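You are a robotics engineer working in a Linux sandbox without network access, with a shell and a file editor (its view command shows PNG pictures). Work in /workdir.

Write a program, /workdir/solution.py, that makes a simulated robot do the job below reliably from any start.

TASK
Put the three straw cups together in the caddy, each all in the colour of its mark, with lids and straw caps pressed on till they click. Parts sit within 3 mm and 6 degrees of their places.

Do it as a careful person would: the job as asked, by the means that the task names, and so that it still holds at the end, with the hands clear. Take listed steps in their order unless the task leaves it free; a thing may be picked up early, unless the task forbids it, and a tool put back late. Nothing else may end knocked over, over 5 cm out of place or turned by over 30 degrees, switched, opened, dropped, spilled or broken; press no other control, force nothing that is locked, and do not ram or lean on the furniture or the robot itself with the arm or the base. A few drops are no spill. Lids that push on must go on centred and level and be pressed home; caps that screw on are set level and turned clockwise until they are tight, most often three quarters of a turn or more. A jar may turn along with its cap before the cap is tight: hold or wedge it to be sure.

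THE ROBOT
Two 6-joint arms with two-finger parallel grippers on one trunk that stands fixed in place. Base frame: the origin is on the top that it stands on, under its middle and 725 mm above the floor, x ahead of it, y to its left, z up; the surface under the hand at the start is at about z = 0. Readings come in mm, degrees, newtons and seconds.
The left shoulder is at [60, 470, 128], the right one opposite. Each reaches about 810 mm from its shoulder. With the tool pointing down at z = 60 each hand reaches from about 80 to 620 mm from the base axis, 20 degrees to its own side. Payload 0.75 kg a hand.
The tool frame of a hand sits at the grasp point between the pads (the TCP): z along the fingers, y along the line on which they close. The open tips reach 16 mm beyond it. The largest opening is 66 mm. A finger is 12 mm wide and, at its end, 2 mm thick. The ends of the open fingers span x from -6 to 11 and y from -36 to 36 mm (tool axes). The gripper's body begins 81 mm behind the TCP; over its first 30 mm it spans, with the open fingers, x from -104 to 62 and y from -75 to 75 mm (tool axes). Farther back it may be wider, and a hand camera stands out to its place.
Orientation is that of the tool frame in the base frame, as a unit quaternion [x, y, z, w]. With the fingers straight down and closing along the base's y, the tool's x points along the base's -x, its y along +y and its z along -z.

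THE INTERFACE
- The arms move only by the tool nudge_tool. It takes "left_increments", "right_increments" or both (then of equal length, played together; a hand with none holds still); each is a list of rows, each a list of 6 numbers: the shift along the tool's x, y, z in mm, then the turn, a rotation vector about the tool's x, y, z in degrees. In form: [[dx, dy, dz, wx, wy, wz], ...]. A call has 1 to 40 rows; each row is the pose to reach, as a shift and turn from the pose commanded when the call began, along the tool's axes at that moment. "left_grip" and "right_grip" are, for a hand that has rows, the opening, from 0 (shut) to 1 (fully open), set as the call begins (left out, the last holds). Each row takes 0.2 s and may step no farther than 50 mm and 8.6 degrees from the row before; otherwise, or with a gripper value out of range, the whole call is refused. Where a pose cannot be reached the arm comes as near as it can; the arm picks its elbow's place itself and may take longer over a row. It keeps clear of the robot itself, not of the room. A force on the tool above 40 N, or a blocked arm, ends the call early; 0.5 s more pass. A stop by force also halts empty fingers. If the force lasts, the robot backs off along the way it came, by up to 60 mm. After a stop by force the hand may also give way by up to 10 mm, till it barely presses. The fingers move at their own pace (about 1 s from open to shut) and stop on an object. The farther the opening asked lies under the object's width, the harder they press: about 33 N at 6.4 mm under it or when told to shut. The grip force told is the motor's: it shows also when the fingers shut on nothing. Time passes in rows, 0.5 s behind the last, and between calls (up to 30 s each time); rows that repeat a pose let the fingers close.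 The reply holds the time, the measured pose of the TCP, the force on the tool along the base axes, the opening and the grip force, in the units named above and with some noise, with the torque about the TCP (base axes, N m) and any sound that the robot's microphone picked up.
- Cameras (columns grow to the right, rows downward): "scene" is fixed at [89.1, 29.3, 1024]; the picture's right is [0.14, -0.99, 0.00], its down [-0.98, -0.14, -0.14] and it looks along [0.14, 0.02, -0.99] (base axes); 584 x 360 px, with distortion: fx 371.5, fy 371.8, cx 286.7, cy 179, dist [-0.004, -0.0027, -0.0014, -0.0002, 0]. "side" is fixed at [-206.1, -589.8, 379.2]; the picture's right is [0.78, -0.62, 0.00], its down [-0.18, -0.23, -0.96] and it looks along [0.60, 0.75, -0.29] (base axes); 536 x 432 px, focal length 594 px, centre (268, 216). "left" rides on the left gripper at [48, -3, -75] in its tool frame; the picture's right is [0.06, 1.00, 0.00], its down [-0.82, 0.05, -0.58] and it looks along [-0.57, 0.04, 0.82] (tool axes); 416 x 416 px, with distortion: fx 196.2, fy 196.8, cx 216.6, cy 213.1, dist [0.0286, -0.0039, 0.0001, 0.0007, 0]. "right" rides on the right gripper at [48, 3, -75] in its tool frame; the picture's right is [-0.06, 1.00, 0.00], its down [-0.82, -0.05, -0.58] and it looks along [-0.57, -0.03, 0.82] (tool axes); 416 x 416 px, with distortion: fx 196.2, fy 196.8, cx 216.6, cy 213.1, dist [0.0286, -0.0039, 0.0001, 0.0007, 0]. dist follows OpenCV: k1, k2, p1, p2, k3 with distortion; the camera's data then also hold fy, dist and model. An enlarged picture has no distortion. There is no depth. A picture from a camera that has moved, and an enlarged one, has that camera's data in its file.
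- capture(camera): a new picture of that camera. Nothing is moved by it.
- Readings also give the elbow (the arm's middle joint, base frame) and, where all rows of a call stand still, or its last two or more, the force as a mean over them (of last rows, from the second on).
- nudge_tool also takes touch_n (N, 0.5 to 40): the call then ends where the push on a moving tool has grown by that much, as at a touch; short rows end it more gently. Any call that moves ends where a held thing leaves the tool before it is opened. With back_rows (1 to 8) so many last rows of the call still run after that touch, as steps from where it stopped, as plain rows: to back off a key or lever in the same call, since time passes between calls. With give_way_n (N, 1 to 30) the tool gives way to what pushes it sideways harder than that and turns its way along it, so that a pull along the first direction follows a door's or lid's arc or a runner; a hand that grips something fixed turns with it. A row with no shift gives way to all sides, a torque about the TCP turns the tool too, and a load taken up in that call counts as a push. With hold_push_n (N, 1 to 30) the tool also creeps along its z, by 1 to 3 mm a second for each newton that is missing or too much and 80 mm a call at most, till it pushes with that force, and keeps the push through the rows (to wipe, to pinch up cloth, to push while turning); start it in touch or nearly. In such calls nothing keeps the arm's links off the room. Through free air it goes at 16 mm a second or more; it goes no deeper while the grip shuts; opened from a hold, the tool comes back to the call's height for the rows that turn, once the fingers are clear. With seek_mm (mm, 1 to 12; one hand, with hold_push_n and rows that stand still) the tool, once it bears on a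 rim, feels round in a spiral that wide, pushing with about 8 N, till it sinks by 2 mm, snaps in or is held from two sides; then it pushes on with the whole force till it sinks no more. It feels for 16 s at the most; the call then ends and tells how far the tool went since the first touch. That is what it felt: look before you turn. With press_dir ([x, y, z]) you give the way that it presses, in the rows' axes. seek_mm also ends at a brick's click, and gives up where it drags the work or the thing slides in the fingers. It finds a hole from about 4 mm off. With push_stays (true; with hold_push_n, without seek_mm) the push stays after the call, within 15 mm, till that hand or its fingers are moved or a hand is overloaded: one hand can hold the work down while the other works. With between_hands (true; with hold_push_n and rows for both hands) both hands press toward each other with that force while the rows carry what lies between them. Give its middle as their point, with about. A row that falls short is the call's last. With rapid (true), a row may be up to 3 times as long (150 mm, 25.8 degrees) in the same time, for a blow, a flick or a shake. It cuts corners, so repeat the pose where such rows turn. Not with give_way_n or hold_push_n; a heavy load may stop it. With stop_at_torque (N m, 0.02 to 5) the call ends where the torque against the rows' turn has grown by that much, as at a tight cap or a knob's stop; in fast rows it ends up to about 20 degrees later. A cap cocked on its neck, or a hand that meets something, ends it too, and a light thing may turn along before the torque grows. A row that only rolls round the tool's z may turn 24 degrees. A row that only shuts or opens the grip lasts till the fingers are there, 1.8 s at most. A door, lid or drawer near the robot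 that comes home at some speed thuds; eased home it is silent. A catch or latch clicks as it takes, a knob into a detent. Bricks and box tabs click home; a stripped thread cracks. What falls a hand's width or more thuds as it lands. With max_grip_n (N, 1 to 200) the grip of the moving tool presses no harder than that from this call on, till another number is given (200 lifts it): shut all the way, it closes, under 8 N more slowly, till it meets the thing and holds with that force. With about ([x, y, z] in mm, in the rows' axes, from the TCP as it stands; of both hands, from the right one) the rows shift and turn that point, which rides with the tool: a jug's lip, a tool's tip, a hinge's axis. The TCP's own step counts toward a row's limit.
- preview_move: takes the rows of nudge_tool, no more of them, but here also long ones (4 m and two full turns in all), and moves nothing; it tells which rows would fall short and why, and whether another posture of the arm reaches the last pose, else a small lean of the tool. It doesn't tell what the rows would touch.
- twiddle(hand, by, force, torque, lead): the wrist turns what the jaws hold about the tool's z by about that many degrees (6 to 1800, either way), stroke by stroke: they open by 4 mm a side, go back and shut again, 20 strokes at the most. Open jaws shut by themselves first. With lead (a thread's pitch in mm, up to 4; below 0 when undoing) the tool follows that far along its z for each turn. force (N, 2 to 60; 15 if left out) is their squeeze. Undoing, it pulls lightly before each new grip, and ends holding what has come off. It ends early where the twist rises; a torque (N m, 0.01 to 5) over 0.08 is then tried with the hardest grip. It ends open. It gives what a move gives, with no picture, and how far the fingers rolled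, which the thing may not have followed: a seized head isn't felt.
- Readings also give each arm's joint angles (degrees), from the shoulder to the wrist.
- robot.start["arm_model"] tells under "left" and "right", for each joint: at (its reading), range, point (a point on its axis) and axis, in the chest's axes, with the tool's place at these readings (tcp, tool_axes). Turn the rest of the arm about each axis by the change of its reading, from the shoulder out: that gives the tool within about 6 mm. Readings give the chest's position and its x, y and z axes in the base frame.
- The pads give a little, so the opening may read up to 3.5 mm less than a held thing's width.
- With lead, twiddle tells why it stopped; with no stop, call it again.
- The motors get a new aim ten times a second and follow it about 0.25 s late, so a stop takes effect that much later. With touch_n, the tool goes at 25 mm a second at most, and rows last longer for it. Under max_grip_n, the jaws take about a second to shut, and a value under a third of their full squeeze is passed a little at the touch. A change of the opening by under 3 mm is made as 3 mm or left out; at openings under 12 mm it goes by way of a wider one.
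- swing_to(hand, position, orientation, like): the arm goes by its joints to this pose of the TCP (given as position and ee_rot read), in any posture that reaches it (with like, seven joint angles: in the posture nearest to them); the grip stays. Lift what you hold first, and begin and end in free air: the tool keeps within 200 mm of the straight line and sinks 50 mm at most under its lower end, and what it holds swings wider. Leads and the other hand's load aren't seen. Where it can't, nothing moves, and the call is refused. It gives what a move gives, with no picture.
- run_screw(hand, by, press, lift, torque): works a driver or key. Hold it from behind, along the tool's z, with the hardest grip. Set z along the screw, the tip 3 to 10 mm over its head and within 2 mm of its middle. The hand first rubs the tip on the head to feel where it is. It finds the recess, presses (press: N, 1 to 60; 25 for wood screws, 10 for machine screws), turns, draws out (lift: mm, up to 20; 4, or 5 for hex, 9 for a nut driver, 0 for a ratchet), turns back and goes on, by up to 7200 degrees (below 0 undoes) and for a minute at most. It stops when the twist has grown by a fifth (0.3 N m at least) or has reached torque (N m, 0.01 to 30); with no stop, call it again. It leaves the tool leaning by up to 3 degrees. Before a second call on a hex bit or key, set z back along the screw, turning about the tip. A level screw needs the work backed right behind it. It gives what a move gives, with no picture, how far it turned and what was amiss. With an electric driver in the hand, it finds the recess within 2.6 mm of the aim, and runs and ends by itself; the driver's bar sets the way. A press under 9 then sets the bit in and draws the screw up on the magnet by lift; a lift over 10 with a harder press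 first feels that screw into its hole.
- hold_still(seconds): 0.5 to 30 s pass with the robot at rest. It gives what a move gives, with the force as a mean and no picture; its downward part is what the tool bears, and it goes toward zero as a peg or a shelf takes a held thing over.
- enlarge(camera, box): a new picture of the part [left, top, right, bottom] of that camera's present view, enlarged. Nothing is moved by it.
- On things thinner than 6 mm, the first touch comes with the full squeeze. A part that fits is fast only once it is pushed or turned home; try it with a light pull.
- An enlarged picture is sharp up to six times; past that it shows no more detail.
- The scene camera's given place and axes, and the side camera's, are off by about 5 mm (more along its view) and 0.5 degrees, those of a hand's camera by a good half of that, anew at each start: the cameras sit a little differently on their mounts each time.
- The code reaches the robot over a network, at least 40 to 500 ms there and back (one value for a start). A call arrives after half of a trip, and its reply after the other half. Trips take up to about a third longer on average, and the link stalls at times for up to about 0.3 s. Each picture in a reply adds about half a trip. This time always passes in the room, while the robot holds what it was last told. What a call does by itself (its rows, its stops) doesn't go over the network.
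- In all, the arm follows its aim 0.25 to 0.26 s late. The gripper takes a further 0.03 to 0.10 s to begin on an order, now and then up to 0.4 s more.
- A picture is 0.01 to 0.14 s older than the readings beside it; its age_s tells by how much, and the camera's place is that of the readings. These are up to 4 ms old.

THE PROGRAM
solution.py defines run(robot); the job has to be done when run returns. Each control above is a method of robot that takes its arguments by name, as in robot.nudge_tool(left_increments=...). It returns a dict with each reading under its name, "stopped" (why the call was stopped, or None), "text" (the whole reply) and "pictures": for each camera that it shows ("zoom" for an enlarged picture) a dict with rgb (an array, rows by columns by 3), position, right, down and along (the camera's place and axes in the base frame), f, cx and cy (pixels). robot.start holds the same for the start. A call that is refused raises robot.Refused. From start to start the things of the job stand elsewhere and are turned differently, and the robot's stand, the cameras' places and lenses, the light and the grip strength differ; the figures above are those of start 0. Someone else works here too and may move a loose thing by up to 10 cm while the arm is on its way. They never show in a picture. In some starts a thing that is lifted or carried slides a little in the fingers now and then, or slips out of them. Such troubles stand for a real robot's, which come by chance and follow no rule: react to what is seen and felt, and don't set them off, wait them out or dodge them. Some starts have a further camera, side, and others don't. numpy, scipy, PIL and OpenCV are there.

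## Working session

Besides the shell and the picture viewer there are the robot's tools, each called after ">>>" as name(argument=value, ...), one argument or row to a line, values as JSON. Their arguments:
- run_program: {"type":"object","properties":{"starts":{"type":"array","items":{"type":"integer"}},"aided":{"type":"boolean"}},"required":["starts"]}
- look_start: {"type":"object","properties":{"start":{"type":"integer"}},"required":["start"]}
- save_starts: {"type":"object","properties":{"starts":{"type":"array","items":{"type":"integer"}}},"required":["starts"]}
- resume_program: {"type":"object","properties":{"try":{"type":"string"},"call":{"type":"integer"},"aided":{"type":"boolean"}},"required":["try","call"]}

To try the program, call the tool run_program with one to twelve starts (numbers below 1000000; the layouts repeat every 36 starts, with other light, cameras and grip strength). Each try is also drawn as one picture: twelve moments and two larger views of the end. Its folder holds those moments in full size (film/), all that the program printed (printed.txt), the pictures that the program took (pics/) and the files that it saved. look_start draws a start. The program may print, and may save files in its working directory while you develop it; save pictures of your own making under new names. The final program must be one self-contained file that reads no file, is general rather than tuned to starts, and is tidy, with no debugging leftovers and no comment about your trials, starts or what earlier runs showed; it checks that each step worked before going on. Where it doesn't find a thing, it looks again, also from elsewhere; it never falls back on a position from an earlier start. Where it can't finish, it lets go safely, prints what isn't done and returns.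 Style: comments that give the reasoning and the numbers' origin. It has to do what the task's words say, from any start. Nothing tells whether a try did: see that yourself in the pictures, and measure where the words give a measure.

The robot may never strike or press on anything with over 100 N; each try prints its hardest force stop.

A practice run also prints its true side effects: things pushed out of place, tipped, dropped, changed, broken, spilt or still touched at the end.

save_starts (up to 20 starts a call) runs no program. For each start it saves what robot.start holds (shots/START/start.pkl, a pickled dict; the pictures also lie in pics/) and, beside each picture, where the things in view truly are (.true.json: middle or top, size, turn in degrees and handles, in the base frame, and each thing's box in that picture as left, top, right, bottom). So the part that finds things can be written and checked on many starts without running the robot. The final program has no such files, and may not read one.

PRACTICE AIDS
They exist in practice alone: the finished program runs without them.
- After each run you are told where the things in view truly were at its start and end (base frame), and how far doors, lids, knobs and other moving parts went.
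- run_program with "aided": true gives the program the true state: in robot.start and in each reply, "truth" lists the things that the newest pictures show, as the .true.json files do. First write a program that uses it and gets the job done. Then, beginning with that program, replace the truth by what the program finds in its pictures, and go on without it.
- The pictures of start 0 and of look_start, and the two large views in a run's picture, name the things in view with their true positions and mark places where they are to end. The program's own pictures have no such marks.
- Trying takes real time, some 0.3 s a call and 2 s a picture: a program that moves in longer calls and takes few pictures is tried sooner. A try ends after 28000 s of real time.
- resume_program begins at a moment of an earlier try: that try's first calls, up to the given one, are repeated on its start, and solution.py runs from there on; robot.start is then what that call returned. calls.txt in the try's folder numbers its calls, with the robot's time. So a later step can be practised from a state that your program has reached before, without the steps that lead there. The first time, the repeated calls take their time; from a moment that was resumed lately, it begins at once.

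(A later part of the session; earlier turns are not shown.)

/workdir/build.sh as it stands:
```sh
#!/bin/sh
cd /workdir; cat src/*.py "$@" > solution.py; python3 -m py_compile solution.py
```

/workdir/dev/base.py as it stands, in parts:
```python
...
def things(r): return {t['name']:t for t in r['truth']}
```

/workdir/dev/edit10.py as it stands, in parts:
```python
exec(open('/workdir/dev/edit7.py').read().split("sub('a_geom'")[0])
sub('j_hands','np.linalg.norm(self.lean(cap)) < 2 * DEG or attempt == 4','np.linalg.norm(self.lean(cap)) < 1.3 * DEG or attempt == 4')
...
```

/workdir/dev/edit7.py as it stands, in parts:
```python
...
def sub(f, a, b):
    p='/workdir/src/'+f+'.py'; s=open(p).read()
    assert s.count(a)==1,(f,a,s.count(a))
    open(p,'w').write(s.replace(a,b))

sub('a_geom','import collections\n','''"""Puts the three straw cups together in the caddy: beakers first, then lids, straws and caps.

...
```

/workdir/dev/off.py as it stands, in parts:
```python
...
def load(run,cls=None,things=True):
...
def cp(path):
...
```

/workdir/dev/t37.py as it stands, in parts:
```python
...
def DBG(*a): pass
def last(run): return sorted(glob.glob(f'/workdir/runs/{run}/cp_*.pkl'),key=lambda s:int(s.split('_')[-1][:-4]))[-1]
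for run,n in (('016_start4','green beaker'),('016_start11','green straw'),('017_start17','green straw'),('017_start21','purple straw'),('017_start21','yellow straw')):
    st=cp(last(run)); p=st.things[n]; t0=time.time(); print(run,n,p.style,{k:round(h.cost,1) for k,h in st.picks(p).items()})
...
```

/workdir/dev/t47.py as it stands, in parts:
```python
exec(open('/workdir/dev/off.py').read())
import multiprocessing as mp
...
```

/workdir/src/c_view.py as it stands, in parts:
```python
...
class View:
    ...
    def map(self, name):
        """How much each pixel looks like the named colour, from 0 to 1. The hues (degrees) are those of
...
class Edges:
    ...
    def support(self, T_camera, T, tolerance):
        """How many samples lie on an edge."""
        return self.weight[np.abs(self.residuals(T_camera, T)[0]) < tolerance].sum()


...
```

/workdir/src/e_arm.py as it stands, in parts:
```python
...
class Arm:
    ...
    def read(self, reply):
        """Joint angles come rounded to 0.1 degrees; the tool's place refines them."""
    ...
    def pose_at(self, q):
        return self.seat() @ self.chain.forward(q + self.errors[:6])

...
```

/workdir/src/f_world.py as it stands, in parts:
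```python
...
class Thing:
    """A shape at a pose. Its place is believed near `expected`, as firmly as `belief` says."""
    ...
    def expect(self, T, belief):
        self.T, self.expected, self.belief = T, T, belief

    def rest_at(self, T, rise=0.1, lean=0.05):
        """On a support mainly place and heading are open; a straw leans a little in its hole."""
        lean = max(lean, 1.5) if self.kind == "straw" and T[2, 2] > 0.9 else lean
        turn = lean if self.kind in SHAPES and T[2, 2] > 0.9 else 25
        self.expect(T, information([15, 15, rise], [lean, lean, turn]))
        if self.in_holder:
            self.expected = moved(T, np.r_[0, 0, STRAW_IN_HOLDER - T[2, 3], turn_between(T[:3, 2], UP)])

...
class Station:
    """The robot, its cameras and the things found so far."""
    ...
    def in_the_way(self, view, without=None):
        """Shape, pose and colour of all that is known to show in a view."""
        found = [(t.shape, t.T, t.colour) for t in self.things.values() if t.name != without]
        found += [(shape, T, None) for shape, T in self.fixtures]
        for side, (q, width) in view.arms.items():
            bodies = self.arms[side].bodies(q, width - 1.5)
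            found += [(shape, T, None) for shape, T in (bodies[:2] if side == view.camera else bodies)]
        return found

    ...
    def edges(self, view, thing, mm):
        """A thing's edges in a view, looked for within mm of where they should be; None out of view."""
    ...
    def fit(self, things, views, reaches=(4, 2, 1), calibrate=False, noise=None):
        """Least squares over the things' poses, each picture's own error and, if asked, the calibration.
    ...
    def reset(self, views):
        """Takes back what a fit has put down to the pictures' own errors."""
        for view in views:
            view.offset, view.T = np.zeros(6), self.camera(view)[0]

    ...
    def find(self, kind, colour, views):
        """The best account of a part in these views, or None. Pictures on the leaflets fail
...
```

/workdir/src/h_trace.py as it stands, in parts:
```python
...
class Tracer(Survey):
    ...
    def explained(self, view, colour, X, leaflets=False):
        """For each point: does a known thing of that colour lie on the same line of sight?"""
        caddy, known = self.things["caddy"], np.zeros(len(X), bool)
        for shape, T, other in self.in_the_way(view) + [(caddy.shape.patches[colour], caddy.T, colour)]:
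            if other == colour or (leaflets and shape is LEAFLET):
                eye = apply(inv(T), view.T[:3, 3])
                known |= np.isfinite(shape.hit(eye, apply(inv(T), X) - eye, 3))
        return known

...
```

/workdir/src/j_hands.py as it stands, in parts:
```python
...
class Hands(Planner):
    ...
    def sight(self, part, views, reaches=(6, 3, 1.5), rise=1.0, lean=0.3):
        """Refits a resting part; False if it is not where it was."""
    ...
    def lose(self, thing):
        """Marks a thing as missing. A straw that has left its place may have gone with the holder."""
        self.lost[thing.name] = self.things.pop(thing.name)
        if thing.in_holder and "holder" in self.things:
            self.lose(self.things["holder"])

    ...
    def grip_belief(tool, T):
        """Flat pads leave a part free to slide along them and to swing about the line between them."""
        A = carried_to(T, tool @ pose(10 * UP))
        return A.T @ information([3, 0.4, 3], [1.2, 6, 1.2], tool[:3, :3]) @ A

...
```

View /workdir/dev/m.png

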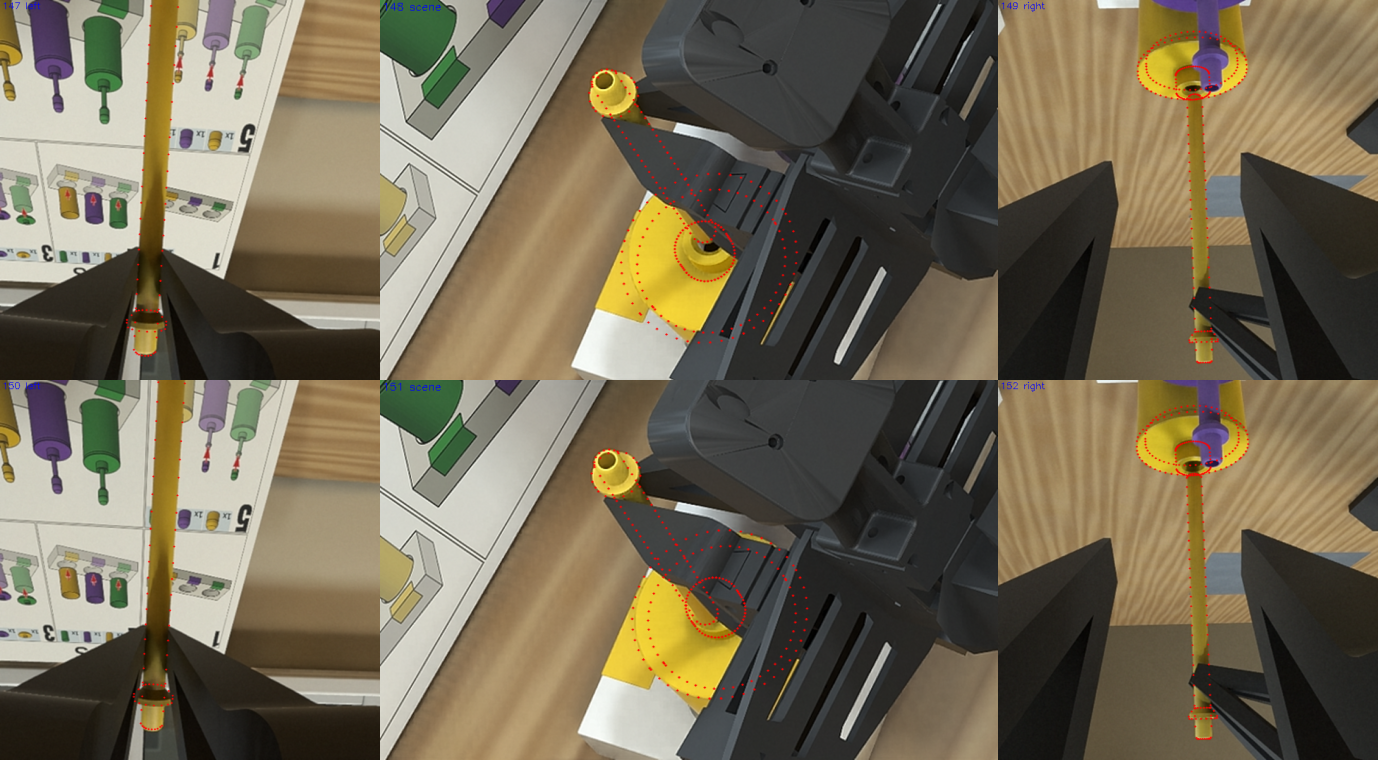

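```bash
cd /workdir && cat > dev/t49.py <<'E'
exec(open('/workdir/dev/off.py').read())
def DBG(*a): pass
st,views=load('023_start56'); kinds={n:(t.kind,t.colour,t.shape) for n,t in st.things.items()}
orig=Station.in_the_way
def marks(self,view,without=None):
    c=self.things['caddy']
    return orig(self,view,without)+[(p,c.T,col) for col,p in c.shape.patches.items() if without!='caddy']
for variant in ('plain','marks'):
  Station.in_the_way=orig if variant=='plain' else marks
  for k in (144,147,150,153,156):
    vs=[views[i] for i in range(k,k+3)]
    st.things={n:Thing(*kinds[n],T) for n,T in vs[0].things.items()}
    part,base=st.things['yellow straw'],st.things['yellow lid']; b0=base.T
    tool=st.arms['left'].pose_at(vs[0].q)
    part.expect(part.T,st.grip_belief(tool,part.T)); base.rest_at(b0,1,.4); st.reset(vs); out=[]
    for mm in (5,2.5,1.2):
        st.fit([part,base],vs,(mm,)); out.append(base.T[:2,3].copy())
    print(variant,k,b0[:2,3],'->',*out,round(base.match,2),[(e.expected,round(e.support(e.view.T,base.T,e.tolerance))) if e else None for e in (st.edges(v,base,1.2) for v in vs)])
E
python3 dev/t49.py
```

```text
plain 144 [398.06 213.73] -> [399.19 215.59] [399.4  214.64] [399.65 213.21] 0.77 [None, (np.int64(11), 2), (np.int64(44), 41)]
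plain 147 [399.65 213.21] -> [399.06 217.4 ] [399.67 216.08] [399.86 216.88] 0.72 [None, (np.int64(15), 4), (np.int64(36), 35)]
plain 150 [399.86 216.88] -> [399.88 213.85] [399.75 213.15] [399.88 213.05] 0.75 [None, (np.int64(10), 2), (np.int64(35), 34)]
plain 153 [399.88 213.05] -> [399.19 217.81] [399.72 218.2 ] [399.97 217.04] 0.7 [None, (np.int64(15), 4), (np.int64(38), 35)]
plain 156 [399.97 217.04] -> [399.81 215.3 ] [399.78 213.5 ] [399.98 213.35] 0.73 [None, (np.int64(11), 3), (np.int64(36), 34)]
marks 144 [398.06 213.73] -> [398.72 213.31] [399.15 213.53] [399.55 213.61] 0.88 [None, (np.int64(1), 1), (np.int64(44), 41)]
marks 147 [399.65 213.21] -> [398.73 213.75] [399.46 212.65] [399.19 214.72] 0.88 [None, (np.int64(1), 0), (np.int64(35), 34)]
marks 150 [399.86 216.88] -> [399.52 213.42] [398.75 214.93] [399.15 213.2 ] 0.86 [None, (0, 0), (np.int64(37), 35)]
marks 153 [399.88 213.05] -> [398.76 214.46] [398.99 213.49] [399.37 213.64] 0.88 [None, (np.int64(1), 1), (np.int64(38), 36)]
marks 156 [399.97 217.04] -> [399.5  213.66] [398.89 215.05] [399.31 214.32] 0.84 [None, (np.int64(1), 0), (np.int64(38), 36)]
```

```bash
cd /workdir && python3 - <<'E'
exec(open('/workdir/dev/edit7.py').read().split("sub('a_geom'")[0])
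sub('f_world','''        found += [(shape, T, None) for shape, T in self.fixtures]
''','''        found += [(patch, T, colour) for shape, T, _ in found if isinstance(shape, Caddy)
                  for colour, patch in shape.patches.items()]
        found += [(shape, T, None) for shape, T in self.fixtures]
''')
sub('h_trace','''        caddy, known = self.things["caddy"], np.zeros(len(X), bool)
        for shape, T, other in self.in_the_way(view) + [(caddy.shape.patches[colour], caddy.T, colour)]:
''','''        known = np.zeros(len(X), bool)
        for shape, T, other in self.in_the_way(view):
''')
E
python3 final.py; ./build.sh dev/dbg.py
```

```text
unused local edges {'eye', 'colour'}
unused names {'_'}
unused defs {'run'}
unused attrs set()
undefined set()
2525 lines
```

>>> run_program(
  starts=[40,41,43,44,46,47],
)

```text
start 40: the program ran to its end; ended at 773 s after 499 calls; force stops 0; side effects: none; picture: runs/024_start40/film.png
truly, at the start (base frame, mm): cup caddy middle [389.0, 95.0, 16.0], turned -115.0 degrees; green beaker middle [231.0, 85.0, 44.0], turned 122.0 degrees; green straw middle [363.0, -188.0, 75.0], turned -2.0 degrees; purple beaker middle [355.0, 302.0, 44.0], turned 118.0 degrees; purple straw middle [263.0, -185.0, 75.0], turned -2.0 degrees; yellow beaker middle [100.0, 334.0, 44.0], turned 49.0 degrees; yellow straw middle [313.0, -186.0, 75.0], turned -2.0 degrees; green beaker lid middle [249.0, 301.0, 11.0], turned 82.0 degrees; green straw cap middle [107.0, 122.0, 9.0], turned -15.0 degrees; purple beaker lid middle [150.0, 219.0, 11.0], turned -133.0 degrees; purple straw cap middle [421.0, -208.0, 9.0], turned 100.0 degrees; yellow beaker lid middle [181.0, -143.0, 11.0], turned 101.0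 degrees; yellow straw cap middle [117.0, 31.0, 9.0], turned -4.0 degrees; straw holder middle [313.0, -186.0, 16.0], turned -2.0 degrees; sugared toast stick middle [305.0, -295.0, 18.0], turned -95.0 degrees; golden toast stick middle [245.0, -295.0, 18.0], turned -86.0 degrees
truly, at the end (base frame, mm): cup caddy middle [389.0, 95.0, 16.0], turned -115.0 degrees; green beaker middle [428.0, 166.0, 54.0], turned 123.0 degrees; green straw middle [428.0, 165.0, 84.0], turned -91.0 degrees; purple beaker middle [394.0, 92.0, 54.0], turned 154.0 degrees; purple straw middle [393.0, 91.0, 84.0], turned 24.0 degrees; yellow beaker middle [359.0, 18.0, 54.0], turned -144.0 degrees; yellow straw middle [359.0, 19.0, 84.0], turned 3.0 degrees; green beaker lid middle [428.0, 166.0, 102.0], turned 108.0 degrees; green straw cap middle [428.0, 166.0, 154.0], turned 72.0 degrees; purple beaker lid middle [394.0, 92.0, 102.0], turned -86.0 degrees; purple straw cap middle [393.0, 91.0, 154.0], turned 99.0 degrees; yellow beaker lid middle [359.0, 18.0, 102.0], turned 99.0 degrees; yellow straw cap middle [359.0, 18.0, 154.0], turned -180.0 degrees; red pizza box front wall middle [320.0, -476.0, 2.0], turned to -0.0 degrees (shut 90.0, open 0.0); red pizza box middle [320.0, -583.0, 2.0], turned -180.0 degrees; red pizza box wall top middle [320.0, -447.0, 2.0], turned to -0.0 degrees (shut 90.0, open 0.0)
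truly, parts that move: red pizza box front wall turns from 90 (shut) to 0 (open) degrees: -0 at the start, -0 to -0 on the way, -0 at the end; red pizza box wall top turns from 90 (shut) to 0 (open) degrees: -0 at the start, -0 to -0 on the way, -0 at the end
Trouble: the purple lid is not where it was
All three cups are together in the caddy.

start 41: the program ran to its end; ended at 683 s after 473 calls; force stops 0; side effects: none; picture: runs/024_start41/film.png
truly, at the start (base frame, mm): cup caddy middle [395.0, 143.0, 16.0], turned -97.0 degrees; green beaker middle [340.0, 390.0, 44.0], turned -174.0 degrees; green straw middle [368.0, -119.0, 75.0], turned -20.0 degrees; purple beaker middle [99.0, 257.0, 44.0], turned 67.0 degrees; purple straw middle [274.0, -85.0, 75.0], turned -20.0 degrees; yellow beaker middle [251.0, 332.0, 44.0], turned 112.0 degrees; yellow straw middle [321.0, -102.0, 75.0], turned -20.0 degrees; green beaker lid middle [92.0, 81.0, 11.0], turned -107.0 degrees; green straw cap middle [259.0, 207.0, 9.0], turned -89.0 degrees; purple beaker lid middle [179.0, 105.0, 11.0], turned 88.0 degrees; purple straw cap middle [81.0, -21.0, 9.0], turned 152.0 degrees; yellow beaker lid middle [276.0, 25.0, 11.0], turned -67.0 degrees; yellow straw cap middle [466.0, -22.0, 9.0], turned -98.0 degrees; straw holder middle [321.0, -102.0, 16.0], turned -20.0 degrees; syrup tub middle [370.0, -295.0, 22.0], turned -90.0 degrees; straw cup leaflet middle [600.0, 88.0, 133.0], turned -91.0 degrees
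truly, at the end (base frame, mm): cup caddy middle [395.0, 143.0, 16.0], turned -97.0 degrees; green beaker middle [410.0, 224.0, 54.0], turned 174.0 degrees; green straw middle [409.0, 224.0, 84.0], turned -106.0 degrees; purple beaker middle [401.0, 143.0, 54.0], turned 127.0 degrees; purple straw middle [401.0, 143.0, 84.0], turned 3.0 degrees; yellow beaker middle [391.0, 62.0, 54.0], turned 158.0 degrees; yellow straw middle [391.0, 62.0, 84.0], turned 10.0 degrees; green beaker lid middle [410.0, 224.0, 102.0], turned 73.0 degrees; green straw cap middle [410.0, 225.0, 154.0], turned 72.0 degrees; purple beaker lid middle [401.0, 143.0, 102.0], turned 88.0 degrees; purple straw cap middle [401.0, 143.0, 154.0], turned -145.0 degrees; yellow beaker lid middle [391.0, 62.0, 102.0], turned -69.0 degrees; yellow straw cap middle [391.0, 62.0, 154.0], turned -171.0 degrees; red pizza box front wall middle [320.0, -476.0, 2.0], turned to -0.0 degrees (shut 90.0, open 0.0); red pizza box middle [320.0, -583.0, 2.0], turned -180.0 degrees; red pizza box wall top middle [320.0, -447.0, 2.0], turned to -0.0 degrees (shut 90.0, open 0.0)
truly, parts that move: red pizza box front wall turns from 90 (shut) to 0 (open) degrees: -0 at the start, -0 to -0 on the way, -0 at the end; red pizza box right front ear turns from 90 (shut) to 0 (open) degrees: -0 at the start, -0 to -0 on the way, -0 at the end; red pizza box wall top turns from 90 (shut) to 0 (open) degrees: -0 at the start, -0 to -0 on the way, -0 at the end
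All three cups are together in the caddy.

start 43: the program ran to its end; ended at 799 s after 510 calls; force stops 0; side effects: none; picture: runs/024_start43/film.png
truly, at the start (base frame, mm): cup caddy middle [354.0, 0.0, 16.0], turned -90.0 degrees; green beaker middle [164.0, 301.0, 44.0], turned 125.0 degrees; green straw middle [356.0, -228.0, 75.0], turned -9.0 degrees; purple beaker middle [451.0, 94.0, 44.0], turned 80.0 degrees; purple straw middle [257.0, -212.0, 75.0], turned -9.0 degrees; yellow beaker middle [328.0, 308.0, 44.0], turned -79.0 degrees; yellow straw middle [306.0, -220.0, 75.0], turned -9.0 degrees; green beaker lid middle [158.0, -13.0, 11.0], turned -43.0 degrees; green straw cap middle [569.0, -278.0, 9.0], turned 110.0 degrees; purple beaker lid middle [268.0, 204.0, 11.0], turned 78.0 degrees; purple straw cap middle [270.0, -9.0, 9.0], turned -35.0 degrees; yellow beaker lid middle [153.0, 202.0, 11.0], turned 147.0 degrees; yellow straw cap middle [455.0, -2.0, 9.0], turned 142.0 degrees; straw holder middle [306.0, -220.0, 16.0], turned -9.0 degrees; straw cup leaflet middle [601.0, -3.0, 133.0], turned -90.0 degrees; syrup tub middle [370.0, -395.0, 22.0], turned -90.0 degrees
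truly, at the end (base frame, mm): cup caddy middle [354.0, 0.0, 16.0], turned -90.0 degrees; green beaker middle [360.0, 83.0, 54.0], turned 127.0 degrees; green straw middle [359.0, 82.0, 84.0], turned 3.0 degrees; purple beaker middle [359.0, 0.0, 54.0], turned -28.0 degrees; purple straw middle [359.0, 0.0, 84.0], turned -12.0 degrees; yellow beaker middle [359.0, -82.0, 54.0], turned 172.0 degrees; yellow straw middle [359.0, -82.0, 84.0], turned -13.0 degrees; green beaker lid middle [360.0, 83.0, 102.0], turned -40.0 degrees; green straw cap middle [360.0, 83.0, 154.0], turned -149.0 degrees; purple beaker lid middle [359.0, 0.0, 102.0], turned -31.0 degrees; purple straw cap middle [359.0, 0.0, 154.0], turned 148.0 degrees; yellow beaker lid middle [359.0, -82.0, 102.0], turned 63.0 degrees; yellow straw cap middle [359.0, -82.0, 154.0], turned 136.0 degrees; red pizza box inner wall middle [320.0, -519.0, 2.0], turned to 0.0 degrees (shut 90.0, open 0.0); red pizza box wall top middle [320.0, -547.0, 2.0], turned to -0.0 degrees (shut 90.0, open 0.0); red pizza box front wall middle [320.0, -576.0, 2.0], turned to -0.0 degrees (shut 90.0, open 0.0)
truly, parts that move: red pizza box inner wall turns from 90 (shut) to 0 (open) degrees: 0 at the start, 0 to 0 on the way, 0 at the end; red pizza box wall top turns from 90 (shut) to 0 (open) degrees: -0 at the start, -0 to -0 on the way, -0 at the end; red pizza box front wall turns from 90 (shut) to 0 (open) degrees: -0 at the start, -0 to -0 on the way, -0 at the end
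All three cups are together in the caddy.

start 44: the program ran to its end; ended at 696 s after 493 calls; force stops 0; side effects: none; picture: runs/024_start44/film.png
truly, at the start (base frame, mm): cup caddy middle [357.0, 33.0, 16.0], turned -86.0 degrees; green beaker middle [336.0, 244.0, 44.0], turned 50.0 degrees; green straw middle [361.0, -270.0, 75.0], turned -19.0 degrees; purple beaker middle [516.0, 265.0, 44.0], turned -140.0 degrees; purple straw middle [266.0, -238.0, 75.0], turned -19.0 degrees; yellow beaker middle [232.0, 234.0, 44.0], turned -77.0 degrees; yellow straw middle [314.0, -254.0, 75.0], turned -19.0 degrees; green beaker lid middle [96.0, 207.0, 11.0], turned -12.0 degrees; green straw cap middle [466.0, -100.0, 9.0], turned -59.0 degrees; purple beaker lid middle [235.0, 11.0, 11.0], turned 133.0 degrees; purple straw cap middle [474.0, -44.0, 9.0], turned 56.0 degrees; yellow beaker lid middle [115.0, -119.0, 11.0], turned 90.0 degrees; yellow straw cap middle [301.0, -153.0, 9.0], turned -13.0 degrees; straw holder middle [314.0, -254.0, 16.0], turned -19.0 degrees; straw cup leaflet middle [607.0, -16.0, 133.0], turned -88.0 degrees; syrup tub middle [370.0, -395.0, 22.0], turned -90.0 degrees
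truly, at the end (base frame, mm): cup caddy middle [357.0, 33.0, 16.0], turned -86.0 degrees; green beaker middle [356.0, 115.0, 54.0], turned 49.0 degrees; green straw middle [357.0, 115.0, 84.0], turned 8.0 degrees; purple beaker middle [363.0, 33.0, 54.0], turned -110.0 degrees; purple straw middle [363.0, 33.0, 84.0], turned 16.0 degrees; yellow beaker middle [369.0, -49.0, 54.0], turned -136.0 degrees; yellow straw middle [369.0, -48.0, 84.0], turned -5.0 degrees; green beaker lid middle [356.0, 115.0, 102.0], turned -13.0 degrees; green straw cap middle [356.0, 115.0, 154.0], turned -166.0 degrees; purple beaker lid middle [363.0, 33.0, 102.0], turned 149.0 degrees; purple straw cap middle [363.0, 33.0, 154.0], turned -146.0 degrees; yellow beaker lid middle [369.0, -49.0, 102.0], turned 78.0 degrees; yellow straw cap middle [368.0, -49.0, 154.0], turned 174.0 degrees; red pizza box inner wall middle [320.0, -519.0, 2.0], turned to 0.0 degrees (shut 90.0, open 0.0); red pizza box wall top middle [320.0, -547.0, 2.0], turned to -0.0 degrees (shut 90.0, open 0.0); red pizza box front wall middle [320.0, -576.0, 2.0], turned to -0.0 degrees (shut 90.0, open 0.0)
truly, parts that move: red pizza box inner wall turns from 90 (shut) to 0 (open) degrees: 0 at the start, 0 to 0 on the way, 0 at the end; red pizza box wall top turns from 90 (shut) to 0 (open) degrees: -0 at the start, -0 to -0 on the way, -0 at the end; red pizza box front wall turns from 90 (shut) to 0 (open) degrees: -0 at the start, -0 to -0 on the way, -0 at the end
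Trouble: the yellow lid is not where it was
All three cups are together in the caddy.

start 46: the program ran to its end; ended at 710 s after 458 calls; force stops 0; side effects: none; picture: runs/024_start46/film.png
truly, at the start (base frame, mm): cup caddy middle [386.0, 78.0, 16.0], turned -77.0 degrees; green beaker middle [244.0, 311.0, 44.0], turned 57.0 degrees; green straw middle [399.0, -108.0, 75.0], turned 12.0 degrees; purple beaker middle [451.0, 326.0, 44.0], turned -67.0 degrees; purple straw middle [301.0, -130.0, 75.0], turned 12.0 degrees; yellow beaker middle [360.0, 259.0, 44.0], turned -179.0 degrees; yellow straw middle [350.0, -119.0, 75.0], turned 12.0 degrees; green beaker lid middle [200.0, 31.0, 11.0], turned -102.0 degrees; green straw cap middle [129.0, -93.0, 9.0], turned -100.0 degrees; purple beaker lid middle [47.0, 176.0, 11.0], turned 96.0 degrees; purple straw cap middle [272.0, -37.0, 9.0], turned -120.0 degrees; yellow beaker lid middle [184.0, 128.0, 11.0], turned 54.0 degrees; yellow straw cap middle [265.0, 165.0, 9.0], turned -85.0 degrees; straw holder middle [350.0, -119.0, 16.0], turned 12.0 degrees; straw cup leaflet middle [610.0, 46.0, 133.0], turned -90.0 degrees; sugared toast stick middle [305.0, -295.0, 18.0], turned -95.0 degrees
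truly, at the end (base frame, mm): cup caddy middle [386.0, 78.0, 16.0], turned -77.0 degrees; green beaker middle [373.0, 159.0, 54.0], turned 117.0 degrees; green straw middle [373.0, 158.0, 84.0], turned 37.0 degrees; purple beaker middle [391.0, 79.0, 54.0], turned -139.0 degrees; purple straw middle [391.0, 80.0, 84.0], turned 24.0 degrees; yellow beaker middle [410.0, 0.0, 54.0], turned -118.0 degrees; yellow straw middle [410.0, 0.0, 84.0], turned 23.0 degrees; green beaker lid middle [373.0, 159.0, 102.0], turned -102.0 degrees; green straw cap middle [373.0, 159.0, 154.0], turned 73.0 degrees; purple beaker lid middle [391.0, 79.0, 102.0], turned 1.0 degrees; purple straw cap middle [391.0, 80.0, 154.0], turned -157.0 degrees; yellow beaker lid middle [410.0, 0.0, 102.0], turned -6.0 degrees; yellow straw cap middle [410.0, 0.0, 154.0], turned 149.0 degrees; red pizza box front wall middle [320.0, -476.0, 2.0], turned to -0.0 degrees (shut 90.0, open 0.0); red pizza box middle [320.0, -583.0, 2.0], turned -180.0 degrees; red pizza box wall top middle [320.0, -447.0, 2.0], turned to -0.0 degrees (shut 90.0, open 0.0)
truly, parts that move: red pizza box front wall turns from 90 (shut) to 0 (open) degrees: -0 at the start, -0 to -0 on the way, -0 at the end; red pizza box wall top turns from 90 (shut) to 0 (open) degrees: -0 at the start, -0 to -0 on the way, -0 at the end; red pizza box right front ear turns from 90 (shut) to 0 (open) degrees: -0 at the start, -0 to -0 on the way, -0 at the end
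All three cups are together in the caddy.

start 47: the program ran to its end; ended at 834 s after 469 calls; force stops 0; side effects: none; picture: runs/024_start47/film.png
truly, at the start (base frame, mm): cup caddy middle [354.0, 100.0, 16.0], turned -90.0 degrees; green beaker middle [459.0, 42.0, 44.0], turned -2.0 degrees; green straw middle [451.0, -142.0, 75.0], turned -5.0 degrees; purple beaker middle [515.0, 320.0, 44.0], turned 74.0 degrees; purple straw middle [351.0, -134.0, 75.0], turned -5.0 degrees; yellow beaker middle [326.0, 388.0, 44.0], turned -172.0 degrees; yellow straw middle [401.0, -138.0, 75.0], turned -5.0 degrees; green beaker lid middle [240.0, 279.0, 11.0], turned -4.0 degrees; green straw cap middle [396.0, -71.0, 9.0], turned -142.0 degrees; purple beaker lid middle [201.0, -46.0, 11.0], turned 126.0 degrees; purple straw cap middle [257.0, 95.0, 9.0], turned -153.0 degrees; yellow beaker lid middle [145.0, 260.0, 11.0], turned 57.0 degrees; yellow straw cap middle [217.0, 163.0, 9.0], turned 163.0 degrees; straw holder middle [401.0, -138.0, 16.0], turned -5.0 degrees; straw cup leaflet middle [608.0, -4.0, 133.0], turned -90.0 degrees; syrup tub middle [370.0, -295.0, 22.0], turned -90.0 degrees
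truly, at the end (base frame, mm): cup caddy middle [354.0, 100.0, 16.0], turned -90.0 degrees; green beaker middle [360.0, 182.0, 54.0], turned -62.0 degrees; green straw middle [360.0, 182.0, 84.0], turned 21.0 degrees; purple beaker middle [360.0, 100.0, 54.0], turned 73.0 degrees; purple straw middle [361.0, 100.0, 84.0], turned 21.0 degrees; yellow beaker middle [360.0, 18.0, 54.0], turned 91.0 degrees; yellow straw middle [360.0, 18.0, 84.0], turned -2.0 degrees; green beaker lid middle [360.0, 182.0, 102.0], turned -16.0 degrees; green straw cap middle [360.0, 183.0, 154.0], turned 146.0 degrees; purple beaker lid middle [360.0, 100.0, 102.0], turned 148.0 degrees; purple straw cap middle [361.0, 100.0, 154.0], turned -180.0 degrees; yellow beaker lid middle [360.0, 18.0, 102.0], turned 57.0 degrees; yellow straw cap middle [360.0, 18.0, 154.0], turned -180.0 degrees; red pizza box front wall middle [320.0, -476.0, 2.0], turned to -0.0 degrees (shut 90.0, open 0.0); red pizza box middle [320.0, -583.0, 2.0], turned -180.0 degrees; red pizza box wall top middle [320.0, -447.0, 2.0], turned to -0.0 degrees (shut 90.0, open 0.0)
truly, parts that move: red pizza box front wall turns from 90 (shut) to 0 (open) degrees: -0 at the start, -0 to -0 on the way, -0 at the end; red pizza box wall top turns from 90 (shut) to 0 (open) degrees: -0 at the start, -0 to -0 on the way, -0 at the end
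Trouble: not where it was: yellow cap
All three cups are together in the caddy.
```

```bash
cd /workdir && cat > dev/t50.py <<'E'
exec(open('/workdir/dev/off.py').read())
def DBG(*a): pass
import multiprocessing as mp, os
def work(run):
    try:
        _,views=load(run)
        cps=sorted(glob.glob(f'/workdir/runs/{run}/cp_*.pkl'),key=lambda f:int(f.split('_')[-1][:-4])); st=cp(cps[0])
    except Exception as e: return [(run,'skip',repr(e)[:50])]
    tiles=[]
    for k in range(1,14):
        v=views[k]
        if v.camera!='scene': break
        tiles.append(v)
    out=[]; all_=dict(st.things)
    for n,t in all_.items():
        if not t.colour: continue
        st.things=dict(all_); st.lost={}; st.reset(tiles); T=t.T
        ok=st.sight(t,tiles,(4,2,1.2),0.3,0.3); m=t.match; t.T=T; st.reset(tiles)
        st.lose(t); p=st.find(t.kind,t.colour,tiles)
        d=p and np.linalg.norm(p.middle-t.middle); flip=p and p.T[:3,2]@t.T[:3,2]
        if not ok or not p or d>4 or flip<0.9: out.append((run,n,ok,round(m,2),p and round(p.match,2),p and round(d,1),p and round(flip,2)))
    return out
runs=[os.path.basename(r) for r in sorted(glob.glob('/workdir/runs/01[89]_*')+glob.glob('/workdir/runs/02[0234]_*'))]
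with mp.Pool(2) as p: out=sum(p.map(work,runs),[])
print(len(runs),'runs'); [print(*o) for o in out]
E
time python3 dev/t50.py
```

```text
29 runs
018_start26 green cap False 0.0 0.96 330.4 -0.91
018_start26 purple cap True 0.98 0.96 3.4 -0.99
018_start27 yellow cap True 0.79 0.84 1.8 -1.0
018_start28 green straw True 0.94 0.94 4.0 1.0
019_start30 green lid False 0.0 0.91 230.5 1.0
019_start30 purple cap True 0.97 0.94 3.6 -0.99
019_start30 yellow cap True 0.84 0.95 2.0 -1.0
019_start30 green beaker True 0.88 0.53 215.5 1.0
019_start32 purple beaker True 0.98 None None None
019_start32 purple cap False 0.0 0.95 405.8 -0.79
020_start0 yellow cap True 0.77 0.76 2.6 -0.99
020_start1 yellow cap True 0.84 0.97 1.8 -1.0
020_start3 green straw True 0.74 0.79 322.0 1.0
020_start3 green cap False 0.0 0.95 279.1 0.95
023_start54 purple cap True 0.91 0.97 2.3 -1.0
023_start55 purple cap True 0.98 0.96 2.9 -1.0
024_start40 purple cap True 0.91 0.89 1.6 -1.0
024_start40 yellow straw True 0.37 None None None
real	1m25.778s
user	2m29.933s
sys	0m1.158s
```

```bash
cd /workdir && for r in 018_start26 019_start30 019_start32 020_start3 024_start40; do echo == $r; sed -n '1,/== survey/p' runs/$r/dbg.txt | grep -v "^view\|views\|ends\|^left\|^right\|^scene" | cut -c1-110 | grep "green cap\|green lid\|green beaker\|purple cap\|purple beaker\|green straw\|yellow straw\|leaflets"; grep TROUBLE runs/$r/dbg.txt; done
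```

```text
== 018_start26
  found green beaker 0.73 [303.89 312.31  43.88] [ 0. -0.  1.]
  found purple beaker 0.86 [410.81 207.53  43.87] [ 0. -0.  1.]
  found green lid 0.68 [143.61 -13.96  10.49] [-0. -0.  1.]
  found green straw 0.81 [ 438.99 -290.82   75.  ] [0.01 0.   1.  ]
  found yellow straw 0.78 [ 389.01 -287.62   75.  ] [0.01 0.   1.  ]
  found green cap 0.93 [160.14 -26.66   8.5 ] [0.69 0.73 0.  ]
  found purple cap 0.87 [ 402.18 -221.51    8.5 ] [ 0.28 -0.96 -0.  ]
green beaker   [308.03 315.37  43.69] match 0.91 seen 580
purple beaker  [414.78 209.29  43.81] match 0.93 seen 754
green lid      [148.96 -10.19  10.51] match 0.70 seen 329
green straw    [ 442.78 -291.26   74.99] match 0.81 seen 325
yellow straw   [ 392.73 -287.09   74.99] match 0.85 seen 306
green cap      [159.84 -25.53   8.55] match 0.00 seen 0
purple cap     [ 405.62 -218.13    8.35] match 0.87 seen 565
leaflets [(array([518.,  42.]), 0), (array([ 507., -622.]), 0), (array([0., 0.]), 0)]
!! TROUBLE not where it was: green cap
!! TROUBLE the purple cap lies the other way round
== 019_start30
  found green beaker 0.53 [200.31 -81.62  43.9 ] [-0.  0.  1.]
  found purple beaker 0.56 [444.96 178.37  43.9 ] [-0. -0.  1.]
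  found green lid 0.70 [100.01 108.68  10.49] [0. 0. 1.]
  found green straw 0.74 [ 249.63 -313.65   74.99] [-0.01  0.01  1.  ]
  found yellow straw 0.51 [ 208.22 -340.82   74.99] [-0.01  0.01  1.  ]
  found green cap 0.72 [ 325.73 -298.82    8.5 ] [0.85 0.52 0.  ]
  found purple cap 0.79 [ 380.22 -389.73    8.5 ] [-0.91  0.42 -0.  ]
  found green beaker 0.45 [92.86 99.84 43.87] [-0.  0.  1.]
purple beaker  [444.83 174.59  43.83] match 0.80 seen 497
green lid      [ 93.43 108.09  10.5 ] match 0.08 seen 6
green straw    [ 250.1  -318.06   75.01] match 0.75 seen 327
yellow straw   [ 208.23 -345.23   75.  ] match 0.70 seen 237
green cap      [ 325.9  -303.17    8.41] match 0.76 seen 479
purple cap     [ 380.31 -394.47    8.52] match 0.79 seen 421
green beaker   [ 91.11 100.38  43.8 ] match 0.55 seen 143
leaflets [(array([515., -78.]), -3), (array([ 510., -714.]), -2), (array([0., 0.]), 0), (array([0., 0.]), 0)]
!! TROUBLE the green beaker is not where it was
!! TROUBLE not where it was: yellow straw
!! TROUBLE the yellow cap lies the other way round
== 019_start32
  found green beaker 0.62 [191.85 204.79  43.9 ] [-0. -0.  1.]
  found purple beaker 0.53 [459.41 129.85  43.91] [-0. -0.  1.]
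  found green lid 0.95 [ 159.71 -136.01   10.48] [ 0. -0.  1.]
  found green straw 0.87 [ 298.61 -320.39   74.96] [-0.02  0.03  1.  ]
  found yellow straw 0.72 [ 248.52 -314.86   75.  ] [-0.01  0.01  1.  ]
  found green cap 0.98 [ 224.69 -172.31    8.5 ] [0.13 0.99 0.  ]
  found purple cap 0.86 [ 472.79 -149.37    8.5 ] [-0.56  0.83  0.  ]
  found purple cap 0.88 [ 469.95 -153.97    8.51] [-0.69  0.72  0.  ]
green beaker   [190.74 205.25  43.84] match 0.82 seen 518
purple beaker  [453.94 129.15  43.79] match 0.85 seen 861
green lid      [ 156.48 -135.73   10.53] match 0.90 seen 380
green straw    [ 293.85 -321.23   74.94] match 0.71 seen 304
yellow straw   [ 243.7  -315.12   74.98] match 0.67 seen 171
green cap      [ 221.48 -173.03    8.46] match 0.99 seen 601
purple cap     [ 469.95 -153.97    8.51] match 0.00 seen 0
leaflets [(array([515., -38.]), -2), (array([ 504., -626.]), -4), (array([0., 0.]), 0), (array([0., 0.]), 0)]
!! TROUBLE not where it was: purple cap
== 020_start3
  found green beaker 0.67 [298.21 356.81  43.89] [ 0. -0.  1.]
  found purple beaker 0.46 [353.05 220.61  43.9 ] [ 0. -0.  1.]
  found green lid 0.94 [184.7  -21.45  10.49] [-0.  0.  1.]
  found green straw 0.62 [ 368.98 -284.53   74.99] [ 0.   -0.01  1.  ]
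  found yellow straw 0.63 [449.08 -82.92  75.  ] [-0.  0.  1.]
  found green cap 0.94 [ 368.22 -220.61    8.5 ] [-1. -0.  0.]
  found purple cap 0.89 [438.51 -38.33   8.49] [0.46 0.89 0.  ]
  found purple beaker 0.77 [444.89 184.3   43.85] [-0. -0.  1.]
  found yellow straw 0.68 [ 316.62 -288.3    74.97] [ 0.01 -0.    1.  ]
  found green cap 0.77 [189.42 -10.92   8.48] [-0.95 -0.32 -0.  ]
green beaker   [296.63 353.72  43.86] match 0.84 seen 451
green lid      [182.23 -26.26  10.56] match 0.89 seen 389
green straw    [ 366.78 -291.24   74.99] match 0.79 seen 374
purple cap     [437.01 -43.95   8.59] match 0.93 seen 1323
purple beaker  [444.89 184.3   43.77] match 0.82 seen 606
yellow straw   [ 316.57 -289.01   74.97] match 0.72 seen 269
green cap      [189.42 -10.92   8.48] match 0.00 seen 0
leaflets [(array([501., -18.]), 0), (array([ 510., -542.]), -2), (array([0., 0.]), 0)]
!! TROUBLE the green beaker was let go on the table and has to be found again
!! TROUBLE the green lid was let go on the table and has to be found again
!! TROUBLE the purple straw was let go on the table and has to be found again
!! TROUBLE the purple cap was let go on the table and has to be found again
== 024_start40
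  found green beaker 0.74 [232.31  84.1   43.89] [-0. -0.  1.]
  found purple beaker 0.96 [354.81 302.25  43.9 ] [-0.  0.  1.]
  found green lid 0.92 [248.4  300.42  10.5 ] [0. 0. 1.]
  found green straw 0.82 [ 369.65 -188.71   74.97] [-0.03  0.01  1.  ]
  found green cap 0.73 [107.74 119.9    8.5 ] [ 0.97 -0.26  0.  ]
  found purple cap 0.89 [ 427.33 -209.73    8.5 ] [ 0.22 -0.98  0.  ]
  found yellow straw 0.64 [ 310.92 -186.9    75.01] [-0.  0.  1.]
green beaker   [228.35  85.36  43.83] match 0.91 seen 753
purple beaker  [353.1  302.79  43.9 ] match 0.99 seen 521
green lid      [246.39 302.39  10.5 ] match 0.88 seen 268
green straw    [ 360.92 -188.67   74.98] match 0.92 seen 431
green cap      [103.65 122.87   8.45] match 0.91 seen 400
purple cap     [ 418.86 -208.74    8.5 ] match 0.96 seen 525
yellow straw   [ 310.73 -186.89   75.02] match 0.64 seen 263
leaflets [(array([510., 134.]), -2), (array([ 504., -510.]), -2), (array([0., 0.]), 0)]
!! TROUBLE the purple lid is not where it was
```

```bash
cd /workdir && ls && wc -l src/*.py && cat src/h_survey.py
```

```text
__pycache__
build.sh
dev
final.py
pics
runs
shots
solution.py
src
start0
    96 src/a_geom.py
    96 src/b_shapes.py
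    52 src/b_things.py
   216 src/c_view.py
    64 src/d_chain.py
   215 src/e_arm.py
   452 src/f_world.py
   192 src/g_plan.py
   198 src/h_survey.py
   152 src/h_trace.py
   157 src/i_planner.py
   390 src/j_hands.py
   272 src/k_job.py
  2552 total


# ---------------------------------------------------------------- survey

SURVEY_FLOOR = 140.0    # with the usual clearance on top, a hand passes over any straw that was overlooked
LOOSE_VIEW = information([12] * 3, [5] * 3)     # a picture from a hand that is not calibrated yet


class Survey(Station):
    """Finds the things and calibrates arms and cameras on them."""

    def travel(self, arm, q, **options):
        if not arm.anchored:
            arm.anchor()
        arm.learned *= 0.6      # what was learned holds only in part for another posture
        try:
            arm.follow(Room(self, arm).route(q, arm.width), **options)
        finally:
            self.carry(arm)

    def carry(self, arm):
        if arm.held:
            arm.held.T = arm.pose @ arm.in_hand

    def park(self, arm):
        """Beside the work and well above it, out of the scene camera's way."""
        side = np.sign(arm.shoulder[1])
        q = arm.solve(pose(arm.shoulder + [230, 50 * side, 190], tool_axes(-12 * DEG * side)))
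        if np.abs(q - arm.q).max() > 5 * DEG:
            self.travel(arm, q, rest=0)

    def scene_tiles(self):
        """The work area in overlapping enlarged pictures of about 1 mm a pixel."""
        lens = self.lens("scene")
        uv = lens.project(box(np.linspace(30, 590, 8), np.linspace(-430, 490, 12), (0, 90)))
        uv = np.clip(uv, 0, lens.size)
        low, high, size = uv.min(0), uv.max(0), lens.size / 2.6
        counts = np.ceil((high - low - 0.25 * size) / (0.75 * size)).astype(int)
        views = []
        for middle in itertools.product(*(np.linspace(a + s / 2, b - s / 2, n)
                                          for a, b, s, n in zip(low, high, size, counts))):
            if np.all(np.abs(uv - middle) < 0.4 * size, axis=1).sum() > 2:
                corners = lens.on_level(np.array([middle - size / 2, middle + size / 2]), 0)
                views.append(self.look("scene", corners, 0))
        return views

    def viewpoints(self, arm, target, count):
        """Postures that show the target above the fingers and differ as much as they can, so that
        the errors of the single joints can be told apart."""
        room, found = Room(self, arm), []
        toward = np.arctan2(*(target - arm.shoulder)[1::-1])
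        for yaw, pitch, lean, reach, off in itertools.product(
                range(-150, 151, 25), (-15, 10, 35, 55), (-25, 0, 25), (170, 260), (-20, 20)):
            R = tool_axes(toward + yaw * DEG, pitch * DEG, lean * DEG)
            sight = R @ rot([off * DEG, 0, 0]) @ rot([0, -12 * DEG, 0]) @ UP
            T = pose(target - sight * (reach + 60) - R @ self.mounts[arm.side][:3, 3], R)
            q = arm.solve(T, 12)
            if q is not None and room.clearance(q, FULL_OPENING, True) > 35:
                found.append(q)
        if not found:
            return []
        spread = np.array(found) * [3, 2, 2, 1.5, 1.5, 0.6]     # the joints near the shoulder can vary least
        chosen = [int(np.argmin(np.linalg.norm(spread - np.median(spread, axis=0), axis=1)))]
        while len(chosen) < min(count, len(found)):
            chosen.append(int(np.argmax(np.linalg.norm(spread[:, None] - spread[chosen], axis=2).min(1))))
        tour = [chosen.pop(0)]
        while chosen:
            tour.append(chosen.pop(int(np.argmin(np.abs(np.array(found)[chosen] - found[tour[-1]]).sum(1)))))
        return [found[k] for k in tour]

    def side_views(self, room, target, rises, distances):
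        """Free postures whose camera looks at the target from so many degrees up and mm away."""
        arm = room.arm
        for yaw, rise, pitch, distance in itertools.product(range(0, 360, 20), rises, (15, 45), distances):
            R = tool_axes(yaw * DEG, pitch * DEG)
            eye = target + distance * (UP * np.sin(rise * DEG) - heading(yaw * DEG) * np.cos(rise * DEG))
            q = arm.solve(pose(eye - R @ self.mounts[arm.side][:3, 3], R), 8)
            if q is not None and room.clearance(q, arm.width, True) > 35:
                yield q, distance

    def missing(self):
        return [(kind, colour) for kind in SHAPES for colour in COLOURS if f"{colour} {kind}" not in self.things]

    def search(self, views):
        """Looks for the missing parts as they are laid out. One that got away may lie any way up."""
        for kind, colour in self.missing():
            if not getattr(self.lost.get(f"{colour} {kind}"), "handled", False):
                part = self.find(kind, colour, views)
                if part:
                    DBG('  found', part.name, part.match, part.middle, part.T[:3, 2])
                    part.rest_at(part.T)
                    self.things[part.name] = part
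        self.place_holder()

    def place_holder(self):
        """The holder lies under the row of straws; those that are left in it tell where it has gone."""
        feet = {t.name: t.T[:3, 3] * [1, 1, 0] for t in self.things.values() if t.in_holder}
        if len(feet) == 3:
            middle = np.mean(list(feet.values()), axis=0)
            row = np.linalg.svd(list(feet.values()) - middle)[2][0]
            T = pose(middle, rot(UP * np.arctan2(row[1], row[0])))
            self.things["holder"] = Thing("holder", None, HOLDER, T)
            self.holes = {name: apply(inv(T), foot) for name, foot in feet.items()}
        elif "holder" in self.lost and "holder" not in self.things:
            holder = self.things["holder"] = self.lost["holder"]
            if feet:
                now, before = np.array(list(feet.values())), apply(holder.T, [self.holes[name] for name in feet])
                R = rot(turn_between(before[-1] - before[0], now[-1] - now[0]))
                holder.T = pose(now.mean(0) - R @ before.mean(0), R) @ holder.T

    def look_around(self, wanted, places):
        """Carries a hand's camera over these places and then over the whole table, and hands each
        picture to `wanted` till that returns True."""
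        for target in list(places) + list(box((110, 400), (0, 300, -300), [0])):
            arms = sorted(self.arms.values(), key=lambda a: np.linalg.norm(a.shoulder - target) + 300 * bool(a.held))
            for arm in arms:
                postures = self.viewpoints(arm, target, 2)
                for q in postures:
                    with contextlib.suppress(Trouble):
                        self.park(self.other(arm))
                        self.travel(arm, q)
                        if wanted(self.look(arm.side)):
                            return
                if postures:
                    break

    def landmarks(self):
        return [t for t in self.things.values() if t.kind != "holder"]

    def calibrate(self, arm, views):
        """Adds views of the caddy and the parts around it from many postures, and fits the arm to them."""
        marks, caddy, good = self.landmarks(), self.things["caddy"], 0
        for q in self.viewpoints(arm, caddy.middle, 7):
            try:
                self.travel(arm, q)
            except Trouble:
                continue
            view = self.look(arm.side)
            self.align(view, marks, 7 if good < 2 else 3)       # at first a hand is off by up to 6 degrees
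            kept = [(t.T, t.expected, t.belief) for t in marks]
            for t in marks:
                t.expect(t.T, information([0.5] * 3, [0.1] * 3))
            self.fit(marks, [view], (10, 5, 2.5), noise=LOOSE_VIEW)
            DBG('view', arm.side, round(caddy.match, 2), view.offset[:3], view.offset[3:] / DEG)
            for t, (T, expected, belief) in zip(marks, kept):
                t.T, t.expected, t.belief = T, expected, belief
            if caddy.match > 0.5:
                views.append(view)
                good += 1
                if good in (1, 2, 4):
                    self.fit(marks, views, (2,), calibrate=True)
        self.park(arm)
        return good

    def survey(self):
        """The caddy fixes the scene camera; then all that it shows serves to calibrate the arms."""
        self.floor = SURVEY_FLOOR
        for arm in self.arms.values():
            self.park(arm)
        whole, tiles = self.look("scene"), self.scene_tiles()
        found = []

        def seen_in(*views):
            found.extend(filter(None, map(self.find_caddy, views)))
            return bool(found)

        if not seen_in(whole, *tiles):
            self.look_around(lambda view: seen_in(view, self.look("scene")), [])
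            for arm in self.arms.values():
                self.park(arm)
            tiles = self.scene_tiles()
            if not seen_in(*tiles):
                raise Trouble("the caddy was not found")
        caddy = self.things["caddy"] = max(found, key=lambda c: c.seen)
        caddy.rest_at(pose(caddy.T[:3, 3] * [1, 1, 0], rot(UP * np.arctan2(caddy.T[1, 0], caddy.T[0, 0]))))
        self.fit([caddy], tiles, (6, 3, 1.5), calibrate=True)
        self.search(tiles)
        own = list(self.fixtures)
        self.fixtures = own + self.find_leaflets([whole])
        views = list(tiles)
        for arm in self.arms.values():
            self.calibrate(arm, views)
        self.fit(self.landmarks(), views, (2,), calibrate=True)
        whole.T = self.camera(whole)[0]
        wide = [whole] + views[len(tiles):]
        self.fixtures = own
        self.fixtures = own + self.find_leaflets(wide)
        for t in self.landmarks():
            if t.match < 0.4 and t is not caddy:
                del self.things[t.name]
        self.search(views)
        for t in self.landmarks():
            if t.kind == "cap":
                self.turn_round(t, views)
        self.fit(self.landmarks(), views, (1.5, 1), calibrate=True)
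        self.place_holder()
        self.fixtures += self.map_table(wide)
        self.floor = 0.0
```

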